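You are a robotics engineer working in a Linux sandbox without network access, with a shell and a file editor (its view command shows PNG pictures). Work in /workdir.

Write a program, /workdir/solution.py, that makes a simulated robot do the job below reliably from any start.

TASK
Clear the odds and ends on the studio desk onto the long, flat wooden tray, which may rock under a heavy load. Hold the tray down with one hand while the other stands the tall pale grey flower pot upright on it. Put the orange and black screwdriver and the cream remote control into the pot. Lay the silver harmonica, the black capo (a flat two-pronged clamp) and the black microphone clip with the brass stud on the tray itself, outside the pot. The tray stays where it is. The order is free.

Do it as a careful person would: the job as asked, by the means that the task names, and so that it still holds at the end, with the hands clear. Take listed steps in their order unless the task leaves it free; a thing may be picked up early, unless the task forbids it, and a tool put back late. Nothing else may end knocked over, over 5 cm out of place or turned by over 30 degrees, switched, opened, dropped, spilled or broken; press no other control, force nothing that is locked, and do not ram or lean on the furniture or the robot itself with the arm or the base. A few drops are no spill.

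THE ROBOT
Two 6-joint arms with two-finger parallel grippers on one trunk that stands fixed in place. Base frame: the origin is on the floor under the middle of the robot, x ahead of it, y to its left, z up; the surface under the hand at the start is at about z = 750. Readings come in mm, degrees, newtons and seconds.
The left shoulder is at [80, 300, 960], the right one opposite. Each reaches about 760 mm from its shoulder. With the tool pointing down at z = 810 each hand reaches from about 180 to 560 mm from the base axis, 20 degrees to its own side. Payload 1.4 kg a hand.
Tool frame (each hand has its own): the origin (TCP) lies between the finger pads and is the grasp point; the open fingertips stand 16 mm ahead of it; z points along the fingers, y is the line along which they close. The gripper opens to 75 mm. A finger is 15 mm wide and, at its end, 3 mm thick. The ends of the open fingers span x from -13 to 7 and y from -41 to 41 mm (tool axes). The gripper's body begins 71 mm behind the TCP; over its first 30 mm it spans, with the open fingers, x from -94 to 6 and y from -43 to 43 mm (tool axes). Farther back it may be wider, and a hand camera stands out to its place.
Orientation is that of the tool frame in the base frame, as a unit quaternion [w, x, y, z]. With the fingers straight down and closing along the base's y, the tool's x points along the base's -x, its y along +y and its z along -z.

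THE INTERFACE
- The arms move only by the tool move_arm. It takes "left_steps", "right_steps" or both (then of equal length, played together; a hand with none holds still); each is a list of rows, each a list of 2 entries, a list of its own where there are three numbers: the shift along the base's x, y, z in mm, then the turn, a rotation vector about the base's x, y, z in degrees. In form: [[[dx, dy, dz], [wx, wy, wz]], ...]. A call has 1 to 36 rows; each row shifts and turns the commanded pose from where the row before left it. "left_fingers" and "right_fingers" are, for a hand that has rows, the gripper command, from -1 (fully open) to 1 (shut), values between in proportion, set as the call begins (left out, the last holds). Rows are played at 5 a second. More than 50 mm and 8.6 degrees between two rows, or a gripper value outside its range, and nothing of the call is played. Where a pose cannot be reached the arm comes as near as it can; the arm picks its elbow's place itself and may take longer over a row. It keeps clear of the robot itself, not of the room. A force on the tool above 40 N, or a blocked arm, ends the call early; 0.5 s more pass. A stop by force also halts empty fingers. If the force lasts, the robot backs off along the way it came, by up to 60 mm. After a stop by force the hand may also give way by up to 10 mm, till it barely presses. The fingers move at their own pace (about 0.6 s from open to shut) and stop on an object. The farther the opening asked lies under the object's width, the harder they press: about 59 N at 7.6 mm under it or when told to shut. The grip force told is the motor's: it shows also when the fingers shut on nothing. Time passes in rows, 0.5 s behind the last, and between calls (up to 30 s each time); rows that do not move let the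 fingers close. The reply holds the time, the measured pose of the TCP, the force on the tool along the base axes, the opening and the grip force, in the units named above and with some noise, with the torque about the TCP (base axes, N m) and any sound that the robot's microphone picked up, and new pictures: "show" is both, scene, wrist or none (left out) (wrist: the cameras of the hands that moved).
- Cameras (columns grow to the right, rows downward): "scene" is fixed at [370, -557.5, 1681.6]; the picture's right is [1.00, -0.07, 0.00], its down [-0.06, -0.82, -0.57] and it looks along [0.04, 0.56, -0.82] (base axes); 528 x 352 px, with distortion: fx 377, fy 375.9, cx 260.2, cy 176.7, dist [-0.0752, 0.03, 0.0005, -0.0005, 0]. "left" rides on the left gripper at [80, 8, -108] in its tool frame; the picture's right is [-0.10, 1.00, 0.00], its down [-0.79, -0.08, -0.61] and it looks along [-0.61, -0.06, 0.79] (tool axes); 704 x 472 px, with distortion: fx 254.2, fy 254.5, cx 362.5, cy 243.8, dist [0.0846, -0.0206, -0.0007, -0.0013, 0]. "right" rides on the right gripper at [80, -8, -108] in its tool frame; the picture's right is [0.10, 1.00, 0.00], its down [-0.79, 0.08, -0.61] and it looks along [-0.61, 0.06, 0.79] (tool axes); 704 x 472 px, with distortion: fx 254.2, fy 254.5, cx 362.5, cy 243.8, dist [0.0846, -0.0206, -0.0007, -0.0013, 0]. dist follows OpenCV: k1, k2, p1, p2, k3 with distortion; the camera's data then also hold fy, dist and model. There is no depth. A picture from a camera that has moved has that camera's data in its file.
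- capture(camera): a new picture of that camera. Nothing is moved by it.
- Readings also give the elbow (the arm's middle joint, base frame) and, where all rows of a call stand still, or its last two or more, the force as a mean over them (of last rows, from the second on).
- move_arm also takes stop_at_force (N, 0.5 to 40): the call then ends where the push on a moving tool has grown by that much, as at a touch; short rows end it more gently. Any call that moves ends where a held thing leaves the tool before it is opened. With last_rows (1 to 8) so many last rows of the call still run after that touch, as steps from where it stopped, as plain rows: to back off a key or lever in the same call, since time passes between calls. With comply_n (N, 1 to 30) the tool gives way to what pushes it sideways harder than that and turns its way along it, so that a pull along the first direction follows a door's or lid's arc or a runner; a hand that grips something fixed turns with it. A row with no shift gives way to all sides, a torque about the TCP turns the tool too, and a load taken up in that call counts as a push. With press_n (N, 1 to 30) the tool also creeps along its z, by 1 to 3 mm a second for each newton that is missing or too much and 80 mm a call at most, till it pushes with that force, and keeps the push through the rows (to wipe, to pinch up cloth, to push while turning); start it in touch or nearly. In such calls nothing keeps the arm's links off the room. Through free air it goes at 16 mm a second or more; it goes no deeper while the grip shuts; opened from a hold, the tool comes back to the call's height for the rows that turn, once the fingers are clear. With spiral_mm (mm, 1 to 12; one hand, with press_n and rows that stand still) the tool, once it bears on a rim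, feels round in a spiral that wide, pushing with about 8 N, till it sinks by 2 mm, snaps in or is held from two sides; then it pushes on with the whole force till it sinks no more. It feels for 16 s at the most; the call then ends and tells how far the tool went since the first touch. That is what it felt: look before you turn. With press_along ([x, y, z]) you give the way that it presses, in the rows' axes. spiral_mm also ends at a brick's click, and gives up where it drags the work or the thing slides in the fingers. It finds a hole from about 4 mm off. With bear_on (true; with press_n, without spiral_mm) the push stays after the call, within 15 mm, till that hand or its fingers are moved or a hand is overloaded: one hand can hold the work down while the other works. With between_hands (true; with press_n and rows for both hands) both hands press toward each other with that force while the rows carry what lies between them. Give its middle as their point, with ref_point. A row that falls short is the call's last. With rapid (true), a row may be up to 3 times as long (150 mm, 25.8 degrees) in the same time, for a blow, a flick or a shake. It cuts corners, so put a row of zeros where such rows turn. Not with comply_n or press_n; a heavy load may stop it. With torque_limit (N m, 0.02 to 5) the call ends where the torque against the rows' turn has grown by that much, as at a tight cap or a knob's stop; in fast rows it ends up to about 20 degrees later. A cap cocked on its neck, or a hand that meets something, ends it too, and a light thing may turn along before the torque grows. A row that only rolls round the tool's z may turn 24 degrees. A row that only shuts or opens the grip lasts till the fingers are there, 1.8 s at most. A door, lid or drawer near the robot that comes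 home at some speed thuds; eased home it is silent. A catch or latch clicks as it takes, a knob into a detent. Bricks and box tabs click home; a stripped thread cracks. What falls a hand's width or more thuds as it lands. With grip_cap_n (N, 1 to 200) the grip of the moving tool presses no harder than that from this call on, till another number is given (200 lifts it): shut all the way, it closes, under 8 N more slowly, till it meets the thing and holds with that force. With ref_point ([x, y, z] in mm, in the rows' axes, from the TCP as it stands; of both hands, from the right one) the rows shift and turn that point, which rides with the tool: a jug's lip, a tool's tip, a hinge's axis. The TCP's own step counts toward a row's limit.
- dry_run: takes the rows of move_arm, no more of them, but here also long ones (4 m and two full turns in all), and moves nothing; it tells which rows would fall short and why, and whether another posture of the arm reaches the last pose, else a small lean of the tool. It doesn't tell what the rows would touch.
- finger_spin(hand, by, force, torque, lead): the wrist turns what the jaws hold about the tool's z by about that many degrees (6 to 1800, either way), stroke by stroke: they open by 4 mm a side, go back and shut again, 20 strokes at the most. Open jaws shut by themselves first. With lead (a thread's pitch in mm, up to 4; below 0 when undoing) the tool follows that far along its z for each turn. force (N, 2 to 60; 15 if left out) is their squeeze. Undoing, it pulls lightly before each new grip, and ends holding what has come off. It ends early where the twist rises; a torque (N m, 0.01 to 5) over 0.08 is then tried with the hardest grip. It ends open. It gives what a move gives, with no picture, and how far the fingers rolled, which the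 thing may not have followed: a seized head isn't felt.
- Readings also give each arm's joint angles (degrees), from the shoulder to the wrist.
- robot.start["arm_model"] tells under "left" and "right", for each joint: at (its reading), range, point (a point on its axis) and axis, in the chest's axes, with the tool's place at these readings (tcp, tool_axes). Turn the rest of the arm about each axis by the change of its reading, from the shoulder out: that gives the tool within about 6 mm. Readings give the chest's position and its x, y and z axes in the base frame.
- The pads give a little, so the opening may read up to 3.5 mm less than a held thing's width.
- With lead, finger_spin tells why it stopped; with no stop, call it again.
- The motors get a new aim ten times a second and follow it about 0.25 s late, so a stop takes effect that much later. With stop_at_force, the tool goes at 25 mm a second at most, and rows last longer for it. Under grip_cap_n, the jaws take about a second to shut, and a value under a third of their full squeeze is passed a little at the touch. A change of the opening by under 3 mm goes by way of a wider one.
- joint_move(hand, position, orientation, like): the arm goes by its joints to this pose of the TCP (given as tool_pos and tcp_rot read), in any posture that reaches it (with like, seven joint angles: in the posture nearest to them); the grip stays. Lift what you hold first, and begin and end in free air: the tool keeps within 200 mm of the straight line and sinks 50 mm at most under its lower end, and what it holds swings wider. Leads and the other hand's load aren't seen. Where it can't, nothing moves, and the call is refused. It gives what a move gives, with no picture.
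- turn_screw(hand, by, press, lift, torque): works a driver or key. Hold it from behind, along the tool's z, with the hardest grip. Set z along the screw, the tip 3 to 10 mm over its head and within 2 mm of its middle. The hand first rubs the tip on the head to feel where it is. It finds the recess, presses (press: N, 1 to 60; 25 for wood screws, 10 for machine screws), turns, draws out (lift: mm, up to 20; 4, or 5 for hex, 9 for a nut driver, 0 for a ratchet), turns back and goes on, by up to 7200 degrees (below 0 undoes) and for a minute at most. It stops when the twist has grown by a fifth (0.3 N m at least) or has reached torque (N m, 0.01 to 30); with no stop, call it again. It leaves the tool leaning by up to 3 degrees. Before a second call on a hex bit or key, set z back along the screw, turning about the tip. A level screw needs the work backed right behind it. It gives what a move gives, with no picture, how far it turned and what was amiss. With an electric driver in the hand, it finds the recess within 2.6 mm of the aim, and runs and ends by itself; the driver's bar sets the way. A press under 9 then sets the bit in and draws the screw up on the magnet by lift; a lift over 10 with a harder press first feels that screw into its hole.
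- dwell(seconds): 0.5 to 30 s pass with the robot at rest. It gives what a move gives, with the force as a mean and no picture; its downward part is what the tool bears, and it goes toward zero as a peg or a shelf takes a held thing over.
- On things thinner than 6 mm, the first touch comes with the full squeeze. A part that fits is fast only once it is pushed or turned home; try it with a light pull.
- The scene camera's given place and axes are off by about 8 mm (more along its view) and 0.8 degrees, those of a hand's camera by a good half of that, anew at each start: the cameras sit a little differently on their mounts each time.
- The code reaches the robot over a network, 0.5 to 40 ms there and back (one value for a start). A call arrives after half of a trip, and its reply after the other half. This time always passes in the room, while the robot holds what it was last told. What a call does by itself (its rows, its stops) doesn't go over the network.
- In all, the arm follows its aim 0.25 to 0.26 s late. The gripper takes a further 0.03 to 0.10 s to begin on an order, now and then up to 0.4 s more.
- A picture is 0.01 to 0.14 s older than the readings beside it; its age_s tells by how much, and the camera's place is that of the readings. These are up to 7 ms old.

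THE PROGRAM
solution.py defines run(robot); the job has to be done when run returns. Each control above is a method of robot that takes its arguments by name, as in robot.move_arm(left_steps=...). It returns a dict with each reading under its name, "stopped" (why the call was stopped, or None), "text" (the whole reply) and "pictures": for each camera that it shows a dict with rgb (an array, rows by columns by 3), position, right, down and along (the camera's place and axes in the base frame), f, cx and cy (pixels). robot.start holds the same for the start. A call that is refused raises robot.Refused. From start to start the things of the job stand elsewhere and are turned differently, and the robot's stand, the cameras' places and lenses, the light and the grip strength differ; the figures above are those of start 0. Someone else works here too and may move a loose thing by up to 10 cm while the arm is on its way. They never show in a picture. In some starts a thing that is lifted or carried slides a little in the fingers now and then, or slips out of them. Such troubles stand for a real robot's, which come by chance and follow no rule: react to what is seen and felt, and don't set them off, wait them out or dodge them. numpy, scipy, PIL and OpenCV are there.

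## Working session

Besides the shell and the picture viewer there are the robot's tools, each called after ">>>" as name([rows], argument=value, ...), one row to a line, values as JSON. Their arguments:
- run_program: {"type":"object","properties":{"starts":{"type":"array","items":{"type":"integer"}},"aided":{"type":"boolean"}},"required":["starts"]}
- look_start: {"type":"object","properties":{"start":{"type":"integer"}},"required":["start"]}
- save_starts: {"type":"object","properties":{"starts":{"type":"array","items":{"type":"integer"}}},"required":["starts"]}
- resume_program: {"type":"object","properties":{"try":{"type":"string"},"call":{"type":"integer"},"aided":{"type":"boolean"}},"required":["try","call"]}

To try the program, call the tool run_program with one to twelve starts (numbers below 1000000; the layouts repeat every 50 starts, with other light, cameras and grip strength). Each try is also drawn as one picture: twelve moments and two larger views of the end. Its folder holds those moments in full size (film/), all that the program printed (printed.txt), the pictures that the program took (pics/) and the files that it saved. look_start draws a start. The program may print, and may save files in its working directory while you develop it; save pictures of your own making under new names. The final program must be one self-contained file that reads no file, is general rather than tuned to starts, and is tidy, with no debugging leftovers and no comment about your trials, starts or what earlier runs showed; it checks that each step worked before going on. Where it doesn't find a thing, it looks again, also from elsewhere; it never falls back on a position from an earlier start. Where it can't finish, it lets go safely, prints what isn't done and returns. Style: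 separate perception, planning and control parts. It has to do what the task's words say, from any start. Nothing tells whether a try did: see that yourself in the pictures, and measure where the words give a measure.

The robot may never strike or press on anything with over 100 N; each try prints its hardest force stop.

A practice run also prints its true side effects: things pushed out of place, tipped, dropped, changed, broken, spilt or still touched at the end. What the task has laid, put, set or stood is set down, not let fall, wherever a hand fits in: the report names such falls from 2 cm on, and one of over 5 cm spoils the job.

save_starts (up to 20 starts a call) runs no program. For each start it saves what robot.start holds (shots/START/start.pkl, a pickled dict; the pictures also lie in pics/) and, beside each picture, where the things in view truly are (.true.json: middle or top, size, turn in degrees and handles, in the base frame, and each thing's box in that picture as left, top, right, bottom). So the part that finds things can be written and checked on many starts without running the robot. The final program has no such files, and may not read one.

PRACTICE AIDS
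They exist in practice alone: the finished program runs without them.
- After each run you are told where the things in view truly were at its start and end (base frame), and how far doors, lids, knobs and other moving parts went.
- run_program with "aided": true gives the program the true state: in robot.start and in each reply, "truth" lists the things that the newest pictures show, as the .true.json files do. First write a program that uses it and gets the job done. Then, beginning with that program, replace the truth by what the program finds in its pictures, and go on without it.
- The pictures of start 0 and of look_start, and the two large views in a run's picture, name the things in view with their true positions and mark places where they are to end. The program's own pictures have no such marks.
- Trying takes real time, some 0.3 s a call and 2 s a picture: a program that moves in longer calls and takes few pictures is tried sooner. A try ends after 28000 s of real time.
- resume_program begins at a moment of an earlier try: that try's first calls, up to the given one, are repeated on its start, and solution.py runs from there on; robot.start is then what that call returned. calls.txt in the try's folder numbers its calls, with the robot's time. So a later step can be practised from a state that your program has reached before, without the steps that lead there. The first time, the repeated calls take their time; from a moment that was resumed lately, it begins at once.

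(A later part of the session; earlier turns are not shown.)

```bash
cd /workdir && cat parts/c_things.py parts/d_desk.py
```

```text
# =============================================================================
# Perception: the things, found by matching their shapes and colours in the pictures
# =============================================================================

POT_HEIGHT, POT_RADIUS, POT_FOOT, POT_WALL, POT_FLOOR = 185.0, 73.0, 60.0, 8.0, 9.0
CIRCLE = turn(2, np.arange(0, 360, 15.0))[..., 0]


def rod(start, end, radius):
    """Corners of a round bar."""
    start, end = np.array(start, float), np.array(end, float)
    across = np.linalg.svd((end - start)[None])[2][1:]
    ring = radius * CIRCLE[::2, :2] @ across
    return np.vstack([start + ring, end + ring])


def capo_parts(hand):
    parts = [("black", box_corners((10, 18), (-35, 27), (0, 12))), ("black", rod((21, -34, 6), (21, 31, 6), 5)),
             ("black", rod((-24, 31, 6), (24, 31, 6), 5)), ("black", rod((-7, 27, 6), (-19, -31, 6), 4.5)),
             ("metal", rod((-7, 27, 6), (-7, 27, 13), 6))]
    return [(look, corners * [1, hand, 1]) for look, corners in parts]


def clip_parts(roll):
    """A tube that is open on one side, with the stud on its wall."""
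    arc = turn(0, np.linspace(130, 410, 11))[..., 1]
    walls = [np.vstack([radius * arc[k:k + 3] + [x, 0, 0] for radius in (14, 17.5) for x in (-27.5, 27.5)]) for k in range(0, 10, 2)]
    parts = [("black", wall) for wall in walls] + [("warm", rod((0, -17, 0), (0, -34, 0), 7.5))]
    return [(look, corners @ turn(0, roll).T + [0, 0, 17]) for look, corners in parts]


# For each thing the ways it can lie; each is a list of convex parts (look, corners) over the origin.
SHAPES = {
    "pot": [[("grey", np.vstack([POT_FOOT * CIRCLE, POT_RADIUS * CIRCLE + POT_HEIGHT * UP]))]],
    "screwdriver": [[("metal", rod((-10, 0, 15), (102, 0, 13), 3)), ("warm", rod((-101, 0, 15), (-88, 0, 15), 14)),
                     ("warm", rod((-32, 0, 15), (-11, 0, 15), 13)), ("black", rod((-88, 0, 15), (-32, 0, 15), 16))]],
    "clip": [clip_parts(0), clip_parts(-60)],
    "capo": [capo_parts(1), capo_parts(-1)],
    "harmonica": [[("metal", box_corners((-51, 51), (-14, 14), (0, 20)))]],
    "remote": [[("cream", box_corners((-55, 55), (-17, 17), (0, 11)))]],
    "tablet": [[("teal", box_corners((-48, 48), (-102, 102), (4, 5)) @ turn(1, -42).T + 59 * UP)]],
}
UPRIGHT = ("pot", "tablet")
CELL = 2.0
PLAN_ORIGIN = np.array([250.0, -640])
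PLAN = grid(PLAN_ORIGIN[0] + CELL * np.arange(280), PLAN_ORIGIN[1] + CELL * np.arange(620))


def ramp(x, low, high):
    return np.clip((x - low) / (high - low), 0, 1)


def fill(image, pixels, value):
    cv2.fillConvexPoly(image, cv2.convexHull(np.round(pixels * 8).astype(np.int32)), value, shift=3)


def plan_pixels(points):
    return (points[..., 1::-1] - PLAN_ORIGIN[::-1]) / CELL


def plan_cell(points):
    return tuple(np.clip(np.round((points[..., k] - PLAN_ORIGIN[k]) / CELL), 0, PLAN.shape[k] - 1).astype(int) for k in (0, 1))


def on_tray(tray, points, margin=0.0):
    return (abs((points[..., :2] - tray[:2]) @ turn(2, tray[2])[:2, :2]) < TRAY_HALF - margin).all(-1)


class Thing:
    """A thing that lies at place (x, y, yaw) on a surface of height ground."""

    def __init__(self, name, parts, place, ground, quality=0.0):
        self.name, self.parts, self.place, self.ground, self.quality = name, parts, np.array(place, float), ground, quality
        self.pose = flat_pose(self.place, ground)
        self.solids = [apply(self.pose, corners) for _, corners in parts]
        self.looks = ["wood"] + sorted({look for look, _ in parts})

    def at(self, place, ground=None):
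        return Thing(self.name, self.parts, place, self.ground if ground is None else ground, self.quality)


class Sight:
    """A view with its pixels sorted by look, each from 0 to 1."""

    def __init__(self, view, tray):
        self.view, self.camera, self.usable = view, view.camera(), view.usable.copy()
        board = np.zeros(view.tint.shape, np.float32)
        for y in np.arange(-TRAY_HALF[1], TRAY_HALF[1], 20):
            strip = box_corners((-TRAY_HALF[0] - 1, TRAY_HALF[0] + 1), (y - 1, y + 21), (0, LIP - DESK - 3))
            fill(board, self.project(apply(flat_pose(tray), strip)), 1)
        tint, light = view.tint, view.light - 0.25 * board
        pale = np.maximum(board, 0.85 * ramp(light, -0.05, 0.2))  # the tray's wood, and glare on the desk
        neutral = ramp(tint, 0.15 + 0.22 * pale, 0.35 + 0.12 * pale)
        dark, warm = ramp(-light, 0.45, 0.95), ramp(-tint, 0.1, 0.3)
        wood = (1 - neutral) * (1 - dark) * (1 - warm)
        self.looks = {"wood": wood, "warm": warm, "teal": ramp(tint, 0.75, 0.95),
                      "metal": (1 - wood) * (1 - warm) * (1 - 0.7 * ramp(tint, 0.55, 0.65) * ramp(-light, 0.1, 0.5)) * (1 - 0.4 * dark),
                      "black": np.maximum(dark * (1 - warm), neutral * ramp(-light, 0.0, 0.4)),
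                      "cream": neutral * ramp(light, -0.3, 0.1), "grey": neutral * ramp(light, -0.9, -0.5) * ramp(-tint, -0.85, -0.7)}

    def project(self, points):
        return self.view.project(points, self.camera)

    def hide(self, things):
        """Leaves out the pixels of things that are accounted for."""
        self.usable = self.view.usable.copy()
        for solid in (solid for thing in things for solid in thing.solids):
            pixels = self.project(solid)
            fill(self.usable, np.vstack([pixels + d for d in 2 * CIRCLE[::6, :2]]), 0)

    def share_seen(self, thing):
        return self.view.sample(self.usable, self.project(np.vstack(thing.solids))).mean()

    def tally(self, thing, band):
        """Matching and usable pixels of the wood in a band round the thing, and of each of its looks."""
        outlines = [self.project(solid) for solid in thing.solids]
        distances = np.linalg.norm([solid.mean(0) - self.camera[:3, 3] for solid in thing.solids], axis=1)
        rim = band * int(np.clip(1100 / distances[0], 2, 7))
        low = np.maximum(np.vstack(outlines).min(0).astype(int) - rim - 1, 0)
        high = np.minimum(np.vstack(outlines).max(0).astype(int) + rim + 2, self.usable.shape[::-1])
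        counts = np.zeros((len(thing.looks), 2))
        if (high > low).all():
            window = np.s_[low[1]:high[1], low[0]:high[0]]
            labels = np.zeros((high - low)[::-1], np.uint8)
            for k in np.argsort(-distances):
                fill(labels, outlines[k] - low, 1 + thing.looks.index(thing.parts[k][0]))
            labels[(cv2.dilate(labels, np.ones((2 * rim + 1,) * 2, np.uint8)) > 0) & (labels == 0)] = 1
            for k, look in enumerate(thing.looks):
                weights = self.usable[window][labels == k + 1]
                counts[k] = weights @ self.looks[look][window][labels == k + 1], weights.sum()
        return counts


def agreement(sights, thing, band=1):
    """How well the pictures bear the thing out, from 0 to 1; a wide band of wood round it counts double."""
    counts = sum(sight.tally(thing, band) for sight in sights)
    shares, weights = counts[:, 0] / (counts[:, 1] + 10), np.sqrt(counts[1:, 1]) + 1e-6
    around = {"pot": 0.3, "tablet": 0.0}.get(thing.name, 0.4)
    return np.exp(np.r_[around * min(band, 2), (1 - around) * weights / weights.sum()] @ np.log(0.03 + 0.97 * shares))


def fit(sights, thing, steps=(4, 2, 1, 0.5)):
    """The thing moved to where it agrees best with the pictures that show it."""
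    seen = [(sight.share_seen(thing), sight) for sight in sights]
    sights = sorted((s for share, s in seen if share > 0.4), key=lambda s: np.linalg.norm(s.camera[:3, 3] - thing.pose[:3, 3]))[:4]
    thing = thing.at(thing.place)
    thing.quality = agreement(sights, thing) if sights else 0.0
    length = np.linalg.norm(np.vstack(thing.solids)[:, :2] - thing.place[:2], axis=1).max()
    ways = np.array([[1, 0, 0], [0, 1, 0], [0, 0, 70 / length]])[:2 if thing.name in UPRIGHT else 3] @ turn(2, thing.place[2]).T
    for step in steps if sights else ():
        for _ in range(8):
            start = thing
            for way in np.vstack([ways, -ways]):
                trial = thing.at(thing.place + step * way)
                trial.quality = agreement(sights, trial)
                thing = trial if trial.quality > thing.quality else thing
            if thing is start:
                break
    if sights and thing.name != "pot":
        thing.quality = agreement(sights, thing, 4)
    return thing


def fit_rim(sight, pot):
    """The pot moved to where the picture shows its rim, a light ring round a grey mouth."""
    centre = pot.pose[:3, 3] + POT_HEIGHT * UP
    rings = (POT_RADIUS + np.array([-25, -10, -2, 5]))[:, None, None] * CIRCLE
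    for across, up in ((np.arange(-114, 115, 3), (-5, 0, 5)), (np.arange(-6, 6.1, 0.5), np.arange(-4, 4.1))):
        centres = centre + box_corners(across, across, up)
        pixels = sight.project(centres[:, None] + rings.reshape(-1, 3))
        light, grey, usable = (View.sample(image, pixels).reshape(len(centres), 4, -1) for image in (sight.view.light, sight.looks["grey"], sight.usable))
        edges = 0.6 * ramp(light[:, 2] - light[:, 1], 0, 0.2) + 0.4 * ramp(abs(light[:, 2] - light[:, 3]), 0, 0.2)
        seen = usable.min(1)
        scores = (seen * grey[:, :3].mean(1) ** 2 * edges).sum(1) / np.maximum(seen.sum(1), 0.7 * len(CIRCLE))
        centre = centres[np.argmax(scores)]
    return Thing("pot", pot.parts, [*centre[:2], 0], pot.ground, scores.max() ** 0.7)


def plan_view(sights, looks, heights):
    """The looks as seen from above at the given heights; steep and near views count most."""
    points = PLAN + np.asarray(heights)[..., None] * UP
    sums, total = {look: 0 for look in looks}, 0
    for sight in sights:
        rays, pixels = sight.camera[:3, 3] - points, sight.project(points)
        weight = View.sample(sight.usable, pixels) * np.clip(rays[..., 2], 0, None) ** 3 / (rays ** 2).sum(-1) ** 2.5 * 9e4
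        total = total + weight
        for look in looks:
            sums[look] = sums[look] + weight * View.sample(sight.looks[look], pixels)
    return {look: ((sums[look] + 0.004) / (total + 0.01)).astype(np.float32) for look in looks}


def candidates(sights, name, parts, tray, allowed, count):
    """The likeliest places of a shape, by sliding its outline over the plan view."""
    height = {"pot": 15, "tablet": 60}.get(name, np.vstack([corners for _, corners in parts])[:, 2].mean())
    ground = np.where(on_tray(tray, PLAN), BOARD, DESK)
    looks = ["wood"] + [look for look, _ in parts]
    maps = {look: cv2.resize(image, None, fx=0.5, fy=0.5, interpolation=cv2.INTER_AREA)
            for look, image in plan_view(sights, set(looks), ground + height).items()}
    yaws = [0.0] if name in UPRIGHT else np.arange(0, 180 if len(parts) == 1 else 360, 12.0)
    scores, size = [], 62
    for yaw in yaws:
        labels = np.zeros((2 * size, 2 * size), np.uint8)
        for k, (_, corners) in enumerate(parts):
            corners = corners[corners[:, 2] < 1] if name == "pot" else corners
            fill(labels, (corners @ turn(2, yaw).T)[:, 1::-1] / CELL + size + 0.5, k + 2)
        near, far = (cv2.dilate(labels, np.ones((n, n), np.uint8)) > 0 for n in (3, 11))
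        labels[far & ~near] = 1
        areas = np.array([(labels == k + 1).sum() for k in range(len(looks))]) + 1
        weights = np.r_[0.4 * (name != "tablet"), 0.6 * np.sqrt(areas[1:]) / np.sqrt(areas[1:]).sum()] / areas
        kernels = {look: sum(weights[k] * (labels == k + 1) for k in range(len(looks)) if looks[k] == look) for look in maps}
        scores.append(sum(cv2.filter2D(maps[look], -1, 4 * cv2.resize(kernels[look], (size, size), interpolation=cv2.INTER_AREA)) for look in maps))
    spots, scores, found = PLAN[::2, ::2, :2] + CELL / 2, np.array(scores) * allowed[::2, ::2], []
    for _ in range(count):
        k, i, j = np.unravel_index(np.argmax(scores), scores.shape)
        found.append(Thing(name, parts, np.r_[spots[i, j], yaws[k]], ground[2 * i, 2 * j]))
        alike = abs((np.array(yaws) - yaws[k] + 180) % 360 - 180) < 50
        scores[np.ix_(alike, np.arange(max(i - 5, 0), min(i + 6, len(spots))), np.arange(max(j - 5, 0), min(j + 6, spots.shape[1])))] = 0
    return found


def search(sights, name, tray, allowed):
    """The best matches for a thing in the allowed cells of the plan."""
    rough = [fit(sights, thing, (4,)) for parts in SHAPES[name] for thing in candidates(sights, name, parts, tray, allowed, 4)]
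    rough.sort(key=lambda thing: -thing.quality)
    return [fit(sights, thing, (2, 1, 0.5)) for thing in rough[:4]]


SURE, PLAUSIBLE = 0.72, 0.52
CLUTTER_LEVELS = ((3, 11), (12, 21), (22, 35))

# Fixed equipment that stands taller than the clutter, from the desk's front edge (x) and the tablet's middle (y).
EQUIPMENT = [((278, 395), (-122, 126), 35), ((297, 395), (-122, 126), 50), ((312, 395), (-122, 126), 80), ((345, 395), (-122, 126), 112),
             ((372, 900), (-900, 900), 50), ((470, 900), (-900, 900), 700), ((165, 900), (325, 900), 50), ((60, 900), (480, 900), 250),
             ((120, 900), (-900, -495), 50)]
BOOM_MICROPHONE = np.linspace([63, -500, 1089], [90, -760, 1128], 8), 36.0


class Desk:
    """What is known of the desk: the tray, the things on it and the clutter between them."""

    def __init__(self, views):
        self.calibration, self.things = Calibration(views), {}
        self.wood_seen, self.other_seen = np.zeros((2, len(CLUTTER_LEVELS)) + PLAN.shape[:2], np.float32)
        sights = [self.sight(view) for view in views]
        for name in SHAPES:
            self.find(name, sights)
        for sight in sights:
            self.note_clutter(sight)

    @property
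    def tray(self):
        return self.calibration.tray

    @property
    def front(self):
        return self.calibration.scene[3]

    @staticmethod
    def behind_cells(sight, image):
        """What an image shows through each cell of the plan, at each of the clutter's levels."""
        rays, image = sight.camera[:3, 3] - PLAN - DESK * UP, image * sight.usable
        in_range = np.linalg.norm(rays, axis=-1) < np.minimum(3 * rays[..., 2], 480)
        return in_range * np.stack([View.sample(image, sight.project(PLAN + (DESK + level) * UP)) for level, _ in CLUTTER_LEVELS])

    def sight(self, view):
        """Sorts a picture by look; a cell is free at a height once some picture has shown wood through it."""
        sight = Sight(view, self.tray)
        self.wood_seen = np.maximum(self.wood_seen, self.behind_cells(sight, sight.looks["wood"]))
        return sight

    def note_clutter(self, sight):
        sight.hide(self.things.values())
        self.other_seen = np.maximum(self.other_seen, self.behind_cells(sight, 1 - sight.looks["wood"]))

    def possible_cells(self, name):
        """Where a thing may be: on the desk, and a small one not where something much wider stands."""
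        cells = (PLAN[..., 0] > self.front) & (PLAN[..., 0] < self.front + 400) & (abs(PLAN[..., 1] - self.tray[1]) < 560)
        disc = cv2.getStructuringElement(cv2.MORPH_ELLIPSE, (35, 35))
        covered = (self.wood_seen[0] < 0.6) & ~on_tray(self.tray, PLAN)
        return cells if name in UPRIGHT else cells & (cv2.morphologyEx(covered.astype(np.uint8), cv2.MORPH_OPEN, disc) == 0)

    def find(self, name, sights):
        """Fits a thing anew where it was, or else searches for it, and tells whether it is to be seen."""
        known, cells, found = self.things.pop(name, None), self.possible_cells(name), []
        for sight in sights:
            sight.hide(self.things.values())
        if known is not None:
            found.append(fit_rim(sights[0], known) if name == "pot" else fit(sights, known, (6, 3, 1.5, 0.7)))
        if known is None or (name != "pot" and found[0].quality < SURE):
            found += search(sights, name, self.tray, cells)
        found = [thing for thing in found if thing.quality > PLAUSIBLE and cells[plan_cell(thing.place)]]
        if found:
            self.things[name] = max(found, key=lambda thing: thing.quality)
        return bool(found)

    def anchor(self):
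        return np.array([self.front, self.things["tablet"].place[1] if "tablet" in self.things else self.tray[1] + 52, 0])

    def heights(self, without=()):
        """The plan of everything that stands on the desk but the pot: the height of its top in each cell."""
        heights = np.full(PLAN.shape[:2], DESK, np.float32)
        standing, square = ~on_tray(self.tray, PLAN, -2) & (PLAN[..., 0] > self.front + 12), np.ones((3, 3), np.uint8)
        for wood, other, (_, top) in zip(self.wood_seen, self.other_seen, CLUTTER_LEVELS):
            solid = cv2.morphologyEx((standing & (wood < 0.7) & (other > 0.5)).astype(np.uint8), cv2.MORPH_OPEN, square)
            _, labels, stats, _ = cv2.connectedComponentsWithStats(cv2.morphologyEx(solid, cv2.MORPH_CLOSE, square))
            standing = (labels > 0) & (stats[labels, 4] * CELL ** 2 > 1200)
            heights[standing] = DESK + top
        lip = self.calibration.lip_side * (TRAY_HALF[0] - np.array([0, LIP_WIDTH]))
        long = (-TRAY_HALF[1], TRAY_HALF[1])
        solids = [apply(flat_pose(self.tray, 0.0), box_corners(x, long, [top])) for x, top in (((-75, 75), BOARD), (lip, LIP))]
        solids += [box_corners(x, y, [DESK + top]) + self.anchor() for x, y, top in EQUIPMENT]
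        solids += [solid for name, thing in self.things.items() if name not in (*UPRIGHT, *without) for solid in thing.solids]
        for solid in solids:
            layer = np.zeros_like(heights)
            fill(layer, plan_pixels(solid), float(solid[:, 2].max()))
            heights = np.maximum(heights, layer)
        return heights
```

```bash
cd /workdir && cat parts/e_plan.py
```

```text
# =============================================================================
# Planning: grasps, places to set things down, and free ways between them
# =============================================================================

OPEN = 75.0
HOVER, LIFT = 60.0, 45.0
PARKED = {"left": pose([310, 330, 900], tool_axes(0, 5)), "right": pose([235, -300, 920], tool_axes(0, 5))}


def hand_points(width):
    """Points on the fingers and the gripper's body in tool axes, and the clearance that each of them needs."""
    points, margins = [], []
    for z, back, thick, margin in ((16, 2, 3, 3), (8, -6, 5, 3), (0, -16, 7.5, 3.5), (-18, -40, 13, 4), (-38, -67, 19, 5), (-58, -94, 25, 7)):
        across = np.array([-1, 1])[:, None] * (width / 2 + np.array([0, thick]))
        points.append(box_corners(np.linspace(back, 7, 2 + (7 - back) // 30), across.ravel(), [z]))
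        margins += [margin] * len(points[-1])
    points.append(np.vstack([box_corners((-94, -60, -25, 8), (-17, 17), [-62]), box_corners((-94, -43, 8), (-50, 50), (-80, -101))]))
    return np.vstack(points), np.array(margins + [8] * len(points[-1]), float)


def outer_points(thing):
    """Points spread over a thing's outside, in its own axes."""
    if thing.name == "pot":
        return np.vstack([(POT_FOOT + (POT_RADIUS - POT_FOOT) * f) * CIRCLE[::2] + f * POT_HEIGHT * UP for f in (0, 0.2, 0.6, 1)])
    points = []
    for _, corners in thing.parts:
        low, high = corners.min(0), corners.max(0)
        points.append(box_corners(*[np.linspace(a, b, 2 + int(b - a) // 28) for a, b in zip(low, high)]))
    points = np.vstack(points)
    return points[np.unique(np.round(points / 9), axis=0, return_index=True)[1]]


class Obstacles:
    """Distances to all that one arm has to keep clear of."""

    TOPS = DESK + np.array([8, 14.5, 21, 35, 50, 80, 112, 250, 700], np.float32)

    def __init__(self, desk, side, other_pose=None, without=()):
        self.desk, self.side = desk, side
        self.pot = None if "pot" in without else desk.things.get("pot")
        heights = desk.heights(without)
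        layers = [cv2.distanceTransform((heights < below + 0.6).astype(np.uint8), cv2.DIST_L2, 5) for below in [DESK, *self.TOPS[:-1]]]
        self.layers = np.minimum(np.stack(layers, -1), 1000) * CELL
        other = PARKED[OTHER[side]] if other_pose is None else other_pose
        centres, radii = arm_spheres(OTHER[side], inverse_kinematics(OTHER[side], other))
        self.centres = np.vstack([centres[[1, 2, 4, 5, 7, 10, 15]], apply(other, [[-5, 0, -10], [-40, 0, -65]]), BOOM_MICROPHONE[0] + desk.anchor()])
        self.radii = np.r_[radii[[1, 2, 4, 5, 7, 10, 15]] + 15, 50, 85, [BOOM_MICROPHONE[1]] * len(BOOM_MICROPHONE[0])]

    def distance(self, points, ground=DESK, open_pot=False):
        """The surface of height ground, and all below it, is left out."""
        points, first = points.astype(np.float32), int(ground > DESK)
        i, j = plan_cell(points)
        distance = np.sqrt((self.layers[i, j, first:] ** 2 + np.maximum(points[..., 2:] - self.TOPS[first:], 0) ** 2).min(-1))
        centres = self.centres.astype(np.float32)
        squares = (points ** 2).sum(-1, keepdims=True) - 2 * points @ centres.T + (centres ** 2).sum(-1)
        distance = np.minimum(distance, (np.sqrt(np.maximum(squares, 0)) - self.radii.astype(np.float32)).min(-1))
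        if self.pot is not None:
            height = points[..., 2] - self.pot.ground
            outside = np.linalg.norm(points[..., :2] - self.pot.place[:2], axis=-1) - np.interp(height, [0, POT_HEIGHT], [POT_FOOT, POT_RADIUS])
            beside = np.maximum(outside, -outside - POT_WALL) if open_pot else outside
            distance = np.minimum(distance, np.hypot(np.maximum(beside, 0), np.maximum(height - POT_HEIGHT, 0)))
        return distance

    def gaps(self, T, width, load=None, ground=DESK, open_pot=False):
        """For tool poses: the gap at each point of the hand, the arm and the load, its height, and the gap it needs."""
        hand, margins = hand_points(width)
        if load is not None:
            hand, margins = np.vstack([hand, load]), np.r_[margins, 4 + 0.04 * np.linalg.norm(load, axis=1)]
        centres, radii = arm_spheres(self.side, inverse_kinematics(self.side, T))
        points, radii = np.concatenate([apply(T, hand), centres], -2), np.r_[np.zeros(len(hand)), radii]
        margins = np.r_[margins, [12] * 9, [8] * 7]
        return self.distance(points, ground, open_pot) - radii, points[..., 2] - radii - ground, margins

    def room(self, T, width, load=None, ground=DESK, open_pot=False):
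        """The least gap as a multiple of the gap needed; fingers and load may touch the ground."""
        gaps, heights, margins = self.gaps(T, width, load, ground, open_pot)
        count = len(hand_points(width)[0])
        bulky = np.r_[np.nonzero(margins[:count] >= 5)[0], np.arange(-16, 0)]
        return np.minimum((gaps / margins).min(-1), (1.5 * heights[..., bulky] / margins[bulky]).min(-1))

    def headroom(self, T):
        """The least gap between the arm and the other arm or the microphone."""
        centres, radii = arm_spheres(self.side, inverse_kinematics(self.side, T))
        return (np.linalg.norm(centres[..., None, :] - self.centres, axis=-1) - self.radii - radii[:, None]).min((-1, -2))

    def reach(self, T):
        """How far the joints stay from their limits, in degrees."""
        margin = joint_margin(inverse_kinematics(self.side, T))
        near = margin > -12
        if near.any():
            margin[near] = joint_margin(self.desk.calibration.joints(self.side, T[near]))
        return margin


def route(obstacles, start, goal, width, load=None):
    """Tool poses from start to goal between which the joints can go straight, or None."""
    side, random = obstacles.side, np.random.default_rng(1)
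    ends = inverse_kinematics(side, np.stack([start, goal]))

    def slack(T):
        gaps, heights, margins = obstacles.gaps(T, width, load)
        return np.minimum(gaps, heights) - margins - 14

    end_slack = slack(np.stack([start, goal])) - 3

    def clear(T):
        away = [np.linalg.norm(T[:, :3, 3] - end[:3, 3], axis=1)[:, None] for end in (start, goal)]
        return (slack(T) >= np.minimum(np.minimum(*[s + 0.06 * d for s, d in zip(end_slack, away)]), 0)).all(-1)

    def passable(a, b):
        return clear(forward_kinematics(side, np.linspace(a, b, 3 + int(abs(b - a).max() / 1.6)))).all()

    if passable(*ends):
        return np.stack([start, goal])
    for spread in (0.5, 1.0, 1.3):
        along, size = np.clip(random.uniform(-0.4, 1.4, (900, 1)), 0, 1), spread * random.uniform(0.3, 1, (900, 1))
        nodes = ends[0] + along * (ends[1] - ends[0])
        moved = nudged(forward_kinematics(side, nodes), size * random.normal(size=(900, 6)) * [90, 90, 70, 16, 16, 24])
        nodes = np.where(random.random((900, 1)) < 0.6, inverse_kinematics(side, moved), nodes + size * random.normal(size=(900, 6)) * 28)
        nodes = nodes[joint_margin(nodes) > 5]
        nodes = np.vstack([ends, nodes[clear(forward_kinematics(side, nodes))][:130]])
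        places = forward_kinematics(side, nodes)[:, :3, 3]
        costs = np.linalg.norm(places[:, None] - places, axis=-1) + 2 * np.linalg.norm(nodes[:, None] - nodes, axis=-1) + 20
        tested = set()
        for _ in range(350):
            before, way = dijkstra(costs, indices=0, return_predecessors=True)[1], [1]
            while way[-1] > 0:
                way.append(before[way[-1]])
            if way[-1] < 0:
                break
            for a, b in zip(way, way[1:]):
                if (a, b) not in tested and not passable(nodes[a], nodes[b]):
                    costs[a, b] = costs[b, a] = 0
                    break
                tested.add((a, b))
            else:
                return np.concatenate([start[None], forward_kinematics(side, nodes[way[-2:0:-1]]), goal[None]])
    return None


# Ways to grip each thing, in its own axes: the place (x, y), the direction across which the fingers close, the
# width there, the opening to come with, the height that the fingertips have to get under, and the grip's merit.
GRIPS = {
    "screwdriver": [(x, 0, 0, 32, opening, 18, merit + opening / 60) for x, merit in ((-76, 0.3), (-60, 0.2), (-46, 0)) for opening in (48, 58)],
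    "remote": [(sign * x, 0, 0, 34, opening, 11, x / 80 + opening / 60) for x in (12, 28, 42) for sign in (-1, 1) for opening in (48, 60)],
    "harmonica": [(x, 0, 0, 28, opening, 18, opening / 60 - abs(x) / 80) for x in (-30, -15, 0, 15, 30) for opening in (44, 58)],
    "capo": [(4, 2, 90, 43, 66, 8, 0.9), (18, -12, 90, 16, 34, 9, 0.5), (18, -22, 90, 16, 36, 9, 0.4),
             (-15, -12, 79, 9, 30, 8, 0.4), (-17, -21, 79, 9, 32, 8, 0.3)],
    "clip": [(0, -8, 0, 52, OPEN, 20, 0.9), (0, -8, 90, 55, OPEN, 12, 0.6), (0, -8, 0, 52, 68, 20, 0.6)],
}
POT_GRIP_DEPTH, POT_SWING = 20.0, 11.0


class Grasp:
    """The tool's pose at a thing, and the thing's pose in the tool's axes once the fingers have shut."""

    def __init__(self, side, thing, T, skew, width, opening, score):
        self.side, self.thing, self.pose, self.skew = side, thing, T, skew
        self.width, self.opening, self.score = width, opening, score
        squared = pose(T[:3, 3], turn(2, -skew) @ T[:3, :3])
        self.in_hand = np.linalg.inv(squared) @ thing.pose
        self.load = apply(self.in_hand, outer_points(thing))

    def released_at(self, T, ground):
        """The thing as it lies once the fingers have opened at this pose."""
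        T = T @ self.in_hand
        return self.thing.at([T[0, 3], T[1, 3], np.degrees(np.arctan2(T[1, 0], T[0, 0]))], ground)

    def following(self, thing):
        """The same grasp of the thing as it has now been seen, or None if that is too different."""
        change = twist_between(self.thing.pose, thing.pose)
        if thing.parts is not self.thing.parts or np.linalg.norm(change) > 25:
            return None
        return Grasp(self.side, thing, thing.pose @ np.linalg.inv(self.thing.pose) @ self.pose, self.skew, self.width, self.opening, self.score)


def options(*choices):
    return [a.ravel() for a in np.meshgrid(*choices, indexing="ij")]


def merit(obstacles, T, width, above, load=None, ground=DESK, open_pot=False):
    """Scores poses, to be reached from the given height, by room and reach; -inf where they won't do."""
    score = np.full(len(T), -np.inf)
    reach = obstacles.reach(T)
    able = np.nonzero(reach > 1)[0]
    reach[able] = np.minimum(reach[able], 1 + obstacles.reach(shifted(T[able], above * UP)))
    able = np.nonzero(reach > 1)[0]
    room = obstacles.room(T[able], width, load, ground, open_pot)
    if above:
        room[room >= 1] = np.minimum(room[room >= 1], 1.3 * obstacles.room(shifted(T[able[room >= 1]], above * UP), width, load, ground, open_pot))
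    score[able] = np.where(room >= 1, 2 - 2 / np.clip(room, 1, 4) + np.minimum(reach[able], 8) / 12, -np.inf)
    return score


def grasps(obstacles, thing):
    """All ways to grasp a flat-lying thing with one hand, best first."""
    skew, flip, lean, tilt = options([-24, -12, 0, 12, 24] if thing.name == "capo" else [-10, 0, 10], [0, 180], np.arange(-30, 43, 6), np.arange(-28, 29, 4))
    mirror = -1 if thing.parts is SHAPES["capo"][1] else 1
    found = []
    for x, y, direction, width, opening, height, worth in GRIPS[thing.name]:
        if thing.parts is SHAPES["clip"][1]:
            y, width = y / 3, min(width, 55 if direction else 42)
        R = tool_axes(thing.place[2] + mirror * direction + skew + flip, lean, tilt)
        slope = abs(np.sin(np.radians(tilt)))
        bite = height - (width / 2 + 3 + (width / 2) * (thing.name in ("remote", "harmonica"))) * slope
        pads = R @ [1.0, 0, 16] - 0.6 * height * R @ [0.5, 0, 1]
        T = pose(apply(thing.pose, [[x, mirror * y, 0]]) - pads, R)
        T[:, 2, 3] = thing.ground - (R[:, 2] @ hand_points(opening)[0].T).min(1)
        score = np.full(len(T), -np.inf)
        able = bite > 3
        score[able] = merit(obstacles, T[able], opening, HOVER, ground=thing.ground)
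        score += worth - 4 / np.clip(bite, 3, 12) - abs(skew) / 40 - abs(tilt) / 40 - (lean / 60) ** 2
        found += [(score[k], T[k], skew[k], width, opening) for k in np.nonzero(np.isfinite(score))[0]]
    found.sort(key=lambda entry: -entry[0])
    return (Grasp(obstacles.side, thing, *entry[1:], entry[0]) for entry in found)


def pot_grasps(obstacles, pot):
    """Ways to pinch the pot's rim, best first."""
    yaw, edge, lean = options(np.arange(-70, 71, 5), [-1, 1], np.arange(24, 55, 6))
    T = pose(apply(pot.pose, [[0, 0, POT_HEIGHT - POT_GRIP_DEPTH]]) + (POT_RADIUS - 4) * edge[:, None] * turn(2, yaw)[..., 1], tool_axes(yaw, lean))
    sideways = abs(inverse_kinematics(obstacles.side, T)[:, 4] - 90)
    score = merit(obstacles, T, 52, HOVER, open_pot=True) - abs(lean - 42) / 30 - sideways / 40
    return (Grasp(obstacles.side, pot, T[k], 0, 9, 52, score[k]) for k in np.argsort(-score) if np.isfinite(score[k]))


def flat_middle(desk):
    """The frame in the middle of the tray's flat part, with y to the robot's left."""
    return flat_pose(desk.tray, BOARD) @ pose([-desk.calibration.lip_side * LIP_WIDTH / 2, 0, 0])


def set_downs(obstacles, grasp, spots, turns):
    """Tool poses that stand the held thing on the tray at these spots, turned so, and their scores."""
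    places = np.c_[apply(flat_middle(obstacles.desk), spots)[:, :2], grasp.thing.place[2] + turns]
    T = flat_pose(places, BOARD) @ np.linalg.inv(grasp.in_hand)
    load = grasp.load
    if grasp.thing.name == "pot":  # its foot only just fits beside the lip
        load = load[outer_points(grasp.thing)[:, 2] > LIP - BOARD]
    return T, merit(obstacles, T, min(grasp.opening, grasp.width + 22), LIFT, load, BOARD) - abs(turns) / 200


def lay_pose(obstacles, grasp, pot_spot):
    """Where on the tray to lay a thing: well inside its edges, and as far from the pot as may be."""
    x, y, turns = options([-24, -12, 0, 12, 24], np.arange(-190, 191, 10), np.arange(-135, 136, 15))
    spots, axes = np.c_[x, y, 0 * x], turn(2, grasp.thing.place[2] + turns - obstacles.desk.tray[2])
    outline = apply(pose(spots, axes), outer_points(grasp.thing))[..., :2]
    inside = (TRAY_HALF - [LIP_WIDTH / 2, 0] - abs(outline)).min((1, 2))
    from_pot = abs(outline[..., 1] - pot_spot).min(1) - POT_RADIUS
    able = (inside > 12) & (from_pot > 15)
    T, score = set_downs(obstacles, grasp, spots[able], turns[able])
    score += np.minimum(inside[able], 24) / 20 + from_pot[able] / 50
    return T[np.argmax(score)] if np.isfinite(score).any() else None


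def pot_pose(obstacles, grasp, spot):
    """Where to stand the pot; hanging by its rim, it has its foot swung towards the hand."""
    turns = np.arange(-40, 41, 4)
    to_hand = turn(2, turns - obstacles.desk.tray[2]) @ ((grasp.pose - grasp.thing.pose)[:3, 3] * [1, 1, 0]) / POT_RADIUS
    T, score = set_downs(obstacles, grasp, [-4.0 * obstacles.desk.calibration.lip_side, spot, 0] - POT_SWING * to_hand, turns)
    score -= abs(inverse_kinematics(obstacles.side, T)[:, 4] - 90) / 40
    return T[np.argmax(score)] if np.isfinite(score).any() else None


def holding_pose(obstacles, pot_spot):
    """Where the shut fingers press on the tray, far from the pot."""
    x, y, yaw, lean = options([-40, -20, 0, 20, 40], SIGN[obstacles.side] * np.arange(20, 201, 10), np.arange(-60, 61, 15), [-8, 0, 8, 16])
    R = tool_axes(yaw, lean)
    T = pose(apply(flat_middle(obstacles.desk), np.c_[x, y, 0 * x]) - R @ [5.0, 0, 16], R)
    score = merit(obstacles, T, 0, HOVER, ground=BOARD) + np.minimum(abs(y - pot_spot), 280) / 100 - abs(x) / 80 - abs(lean) / 40 - abs(yaw) / 150
    return T[np.argmax(score)] if np.isfinite(score).any() else None


def insertion(obstacles, grasp):
    """Tool poses that lower the held thing into the pot, its long end first, and their score; or None."""
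    pot, random, n = obstacles.pot, np.random.default_rng(2), 2500
    gripped_at = np.linalg.inv(grasp.in_hand)[0, 3]
    corners = outer_points(grasp.thing)
    end = np.array([corners[:, 0].max() * (1 if gripped_at < 0 else -1), 0, corners[:, 2].mean()])
    tip, axis = apply(grasp.in_hand, [end])[0], grasp.in_hand[:3, 0] * np.sign(end[0])
    upright = Rotation.align_vectors([-UP], [axis])[0].as_matrix()
    R = from_rotvec(random.normal(size=(n, 3)) * [16, 16, 0]) @ turn(2, random.uniform(0, 360, n)) @ upright
    fall = random.uniform(8, 100, n)
    spots = pot.pose[:3, 3] + np.c_[random.normal(size=(n, 2)) * 18, POT_FLOOR + fall]
    T = pose(spots - R @ tip, R)
    score = merit(obstacles, T, grasp.width + 16, 30, grasp.load, open_pot=True) - fall / 40
    for k in np.argsort(-score)[:min(6, np.isfinite(score).sum())]:
        entries = np.r_[np.zeros((1, 3)), random.normal(size=(59, 3)) * 14]
        entries = from_rotvec(entries[np.argsort(np.linalg.norm(entries, axis=1))]) @ R[k]
        mouth = pot.pose[:3, 3] + (POT_HEIGHT + 32) * UP
        for entry in entries[obstacles.reach(pose(mouth - entries @ tip, entries)) > 1][:5]:
            way = straight_line(pose(mouth, entry), pose(spots[k], R[k]), 15) @ pose(-tip)
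            if obstacles.reach(way).min() > 0 and obstacles.room(way, grasp.width + 16, grasp.load, open_pot=True).min() >= 1:
                return way, score[k]
    return None


ONTO_TRAY, INTO_POT = ("harmonica", "clip", "capo", "pot"), ("remote", "screwdriver")
POT_SPOTS = (-110.0, -140.0, -60.0)  # along the tray, from its middle


def delivery(obstacles, grasp, pot_spot):
    """Tool poses from above the place where the held thing belongs down to it, and their score; or None."""
    if grasp.thing.name in INTO_POT:
        return insertion(obstacles, grasp)
    T = (pot_pose if grasp.thing.name == "pot" else lay_pose)(obstacles, grasp, pot_spot)
    return None if T is None else (np.stack([shifted(T, LIFT * UP), T]), 0.0)


def plan_transfer(desk, name, pot_spot):
    """The best grasp of a thing that also lets the hand bring it to its place, with the tool's pose there; or None."""
    thing, best, best_score = desk.things[name], None, -np.inf
    for side in SIGN:
        other_pose = holding_pose(Obstacles(desk, OTHER[side]), pot_spot) if name == "pot" else PARKED[OTHER[side]]
        if other_pose is None:
            continue
        around, rest, tried = Obstacles(desk, side, other_pose), Obstacles(desk, side, other_pose, [name]), []
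        for grasp in (pot_grasps if name == "pot" else grasps)(around, thing):
            if len(tried) > 30 or best_score > grasp.score + 0.8 * (name in INTO_POT):
                break
            if all(abs(grasp.in_hand - other)[:3].max(0) @ [8, 4, 0, 0.05] > 1.5 for other in tried):
                tried.append(grasp.in_hand)
                way, score = delivery(rest, grasp, pot_spot) or (None, -np.inf)
                if grasp.score + score > best_score and route(rest, shifted(grasp.pose, LIFT * UP), way[0], grasp.width, grasp.load) is not None:
                    best, best_score = (grasp, way[-1]), grasp.score + score
    return best


def sequence(desk, names, pot_spot):
    """The longest order in which these things can be brought to the tray one after another."""
    best = []
    for name in names:
        plan = plan_transfer(desk, name, pot_spot) if len(best) < len(names) else None
        if plan is not None:
            after = copy.copy(desk)
            after.things = {**desk.things, name: plan[0].released_at(plan[1], BOARD)}
            best = max(best, [name] + sequence(after, [n for n in names if n != name], pot_spot), key=len)
    return best


def schedule(desk, names, pot_spot):
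    """An order for the things that go on the tray, and a spot for the pot, preferably the given one."""
    best = [], pot_spot
    for spot in dict.fromkeys((pot_spot,) + POT_SPOTS * ("pot" in names)):
        if len(best[0]) < len(names):
            best = max(best, (sequence(desk, names, spot), spot), key=lambda entry: len(entry[0]))
    return best


def look_pose(obstacles, start, point, distance, steepness, attempt):
    """A pose near start from which the hand's camera looks steeply and freely at a point; or None."""
    side, random, n = obstacles.side, np.random.default_rng(attempt), 1500
    mount = obstacles.desk.calibration.mounts[side]
    R = tool_axes(random.uniform(-120, 120, n), random.uniform(-25, 55, n), random.uniform(-20, 20, n))
    rays = np.c_[random.uniform(-0.3, 0.3, n), random.uniform(-0.55, -0.33, n), np.ones(n)]
    rays = (R @ mount[:3, :3] @ rays[..., None])[..., 0] / np.linalg.norm(rays, axis=1, keepdims=True)
    T = pose(point - distance * random.uniform(0.9, 1.2, (n, 1)) * rays - R @ mount[:3, 3], R)
    score = merit(obstacles, T, OPEN, 0) - steepness * rays[:, 2] + attempt * random.random(n)
    score -= np.linalg.norm(inverse_kinematics(side, T) - inverse_kinematics(side, start), axis=1) / 120
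    able = np.nonzero(np.isfinite(score) & (T[:, 2, 3] > DESK + 70))[0]
    able = able[obstacles.room(T[able], OPEN) > 2.5]
    if obstacles.pot is not None and np.linalg.norm(point[:2] - obstacles.pot.place[:2]) > POT_RADIUS:
        able = able[obstacles.distance(point - np.arange(70, distance, 20)[:, None] * rays[able, None]).min(1) > 20]
    return T[able[np.argmax(score[able])]] if len(able) else None
```

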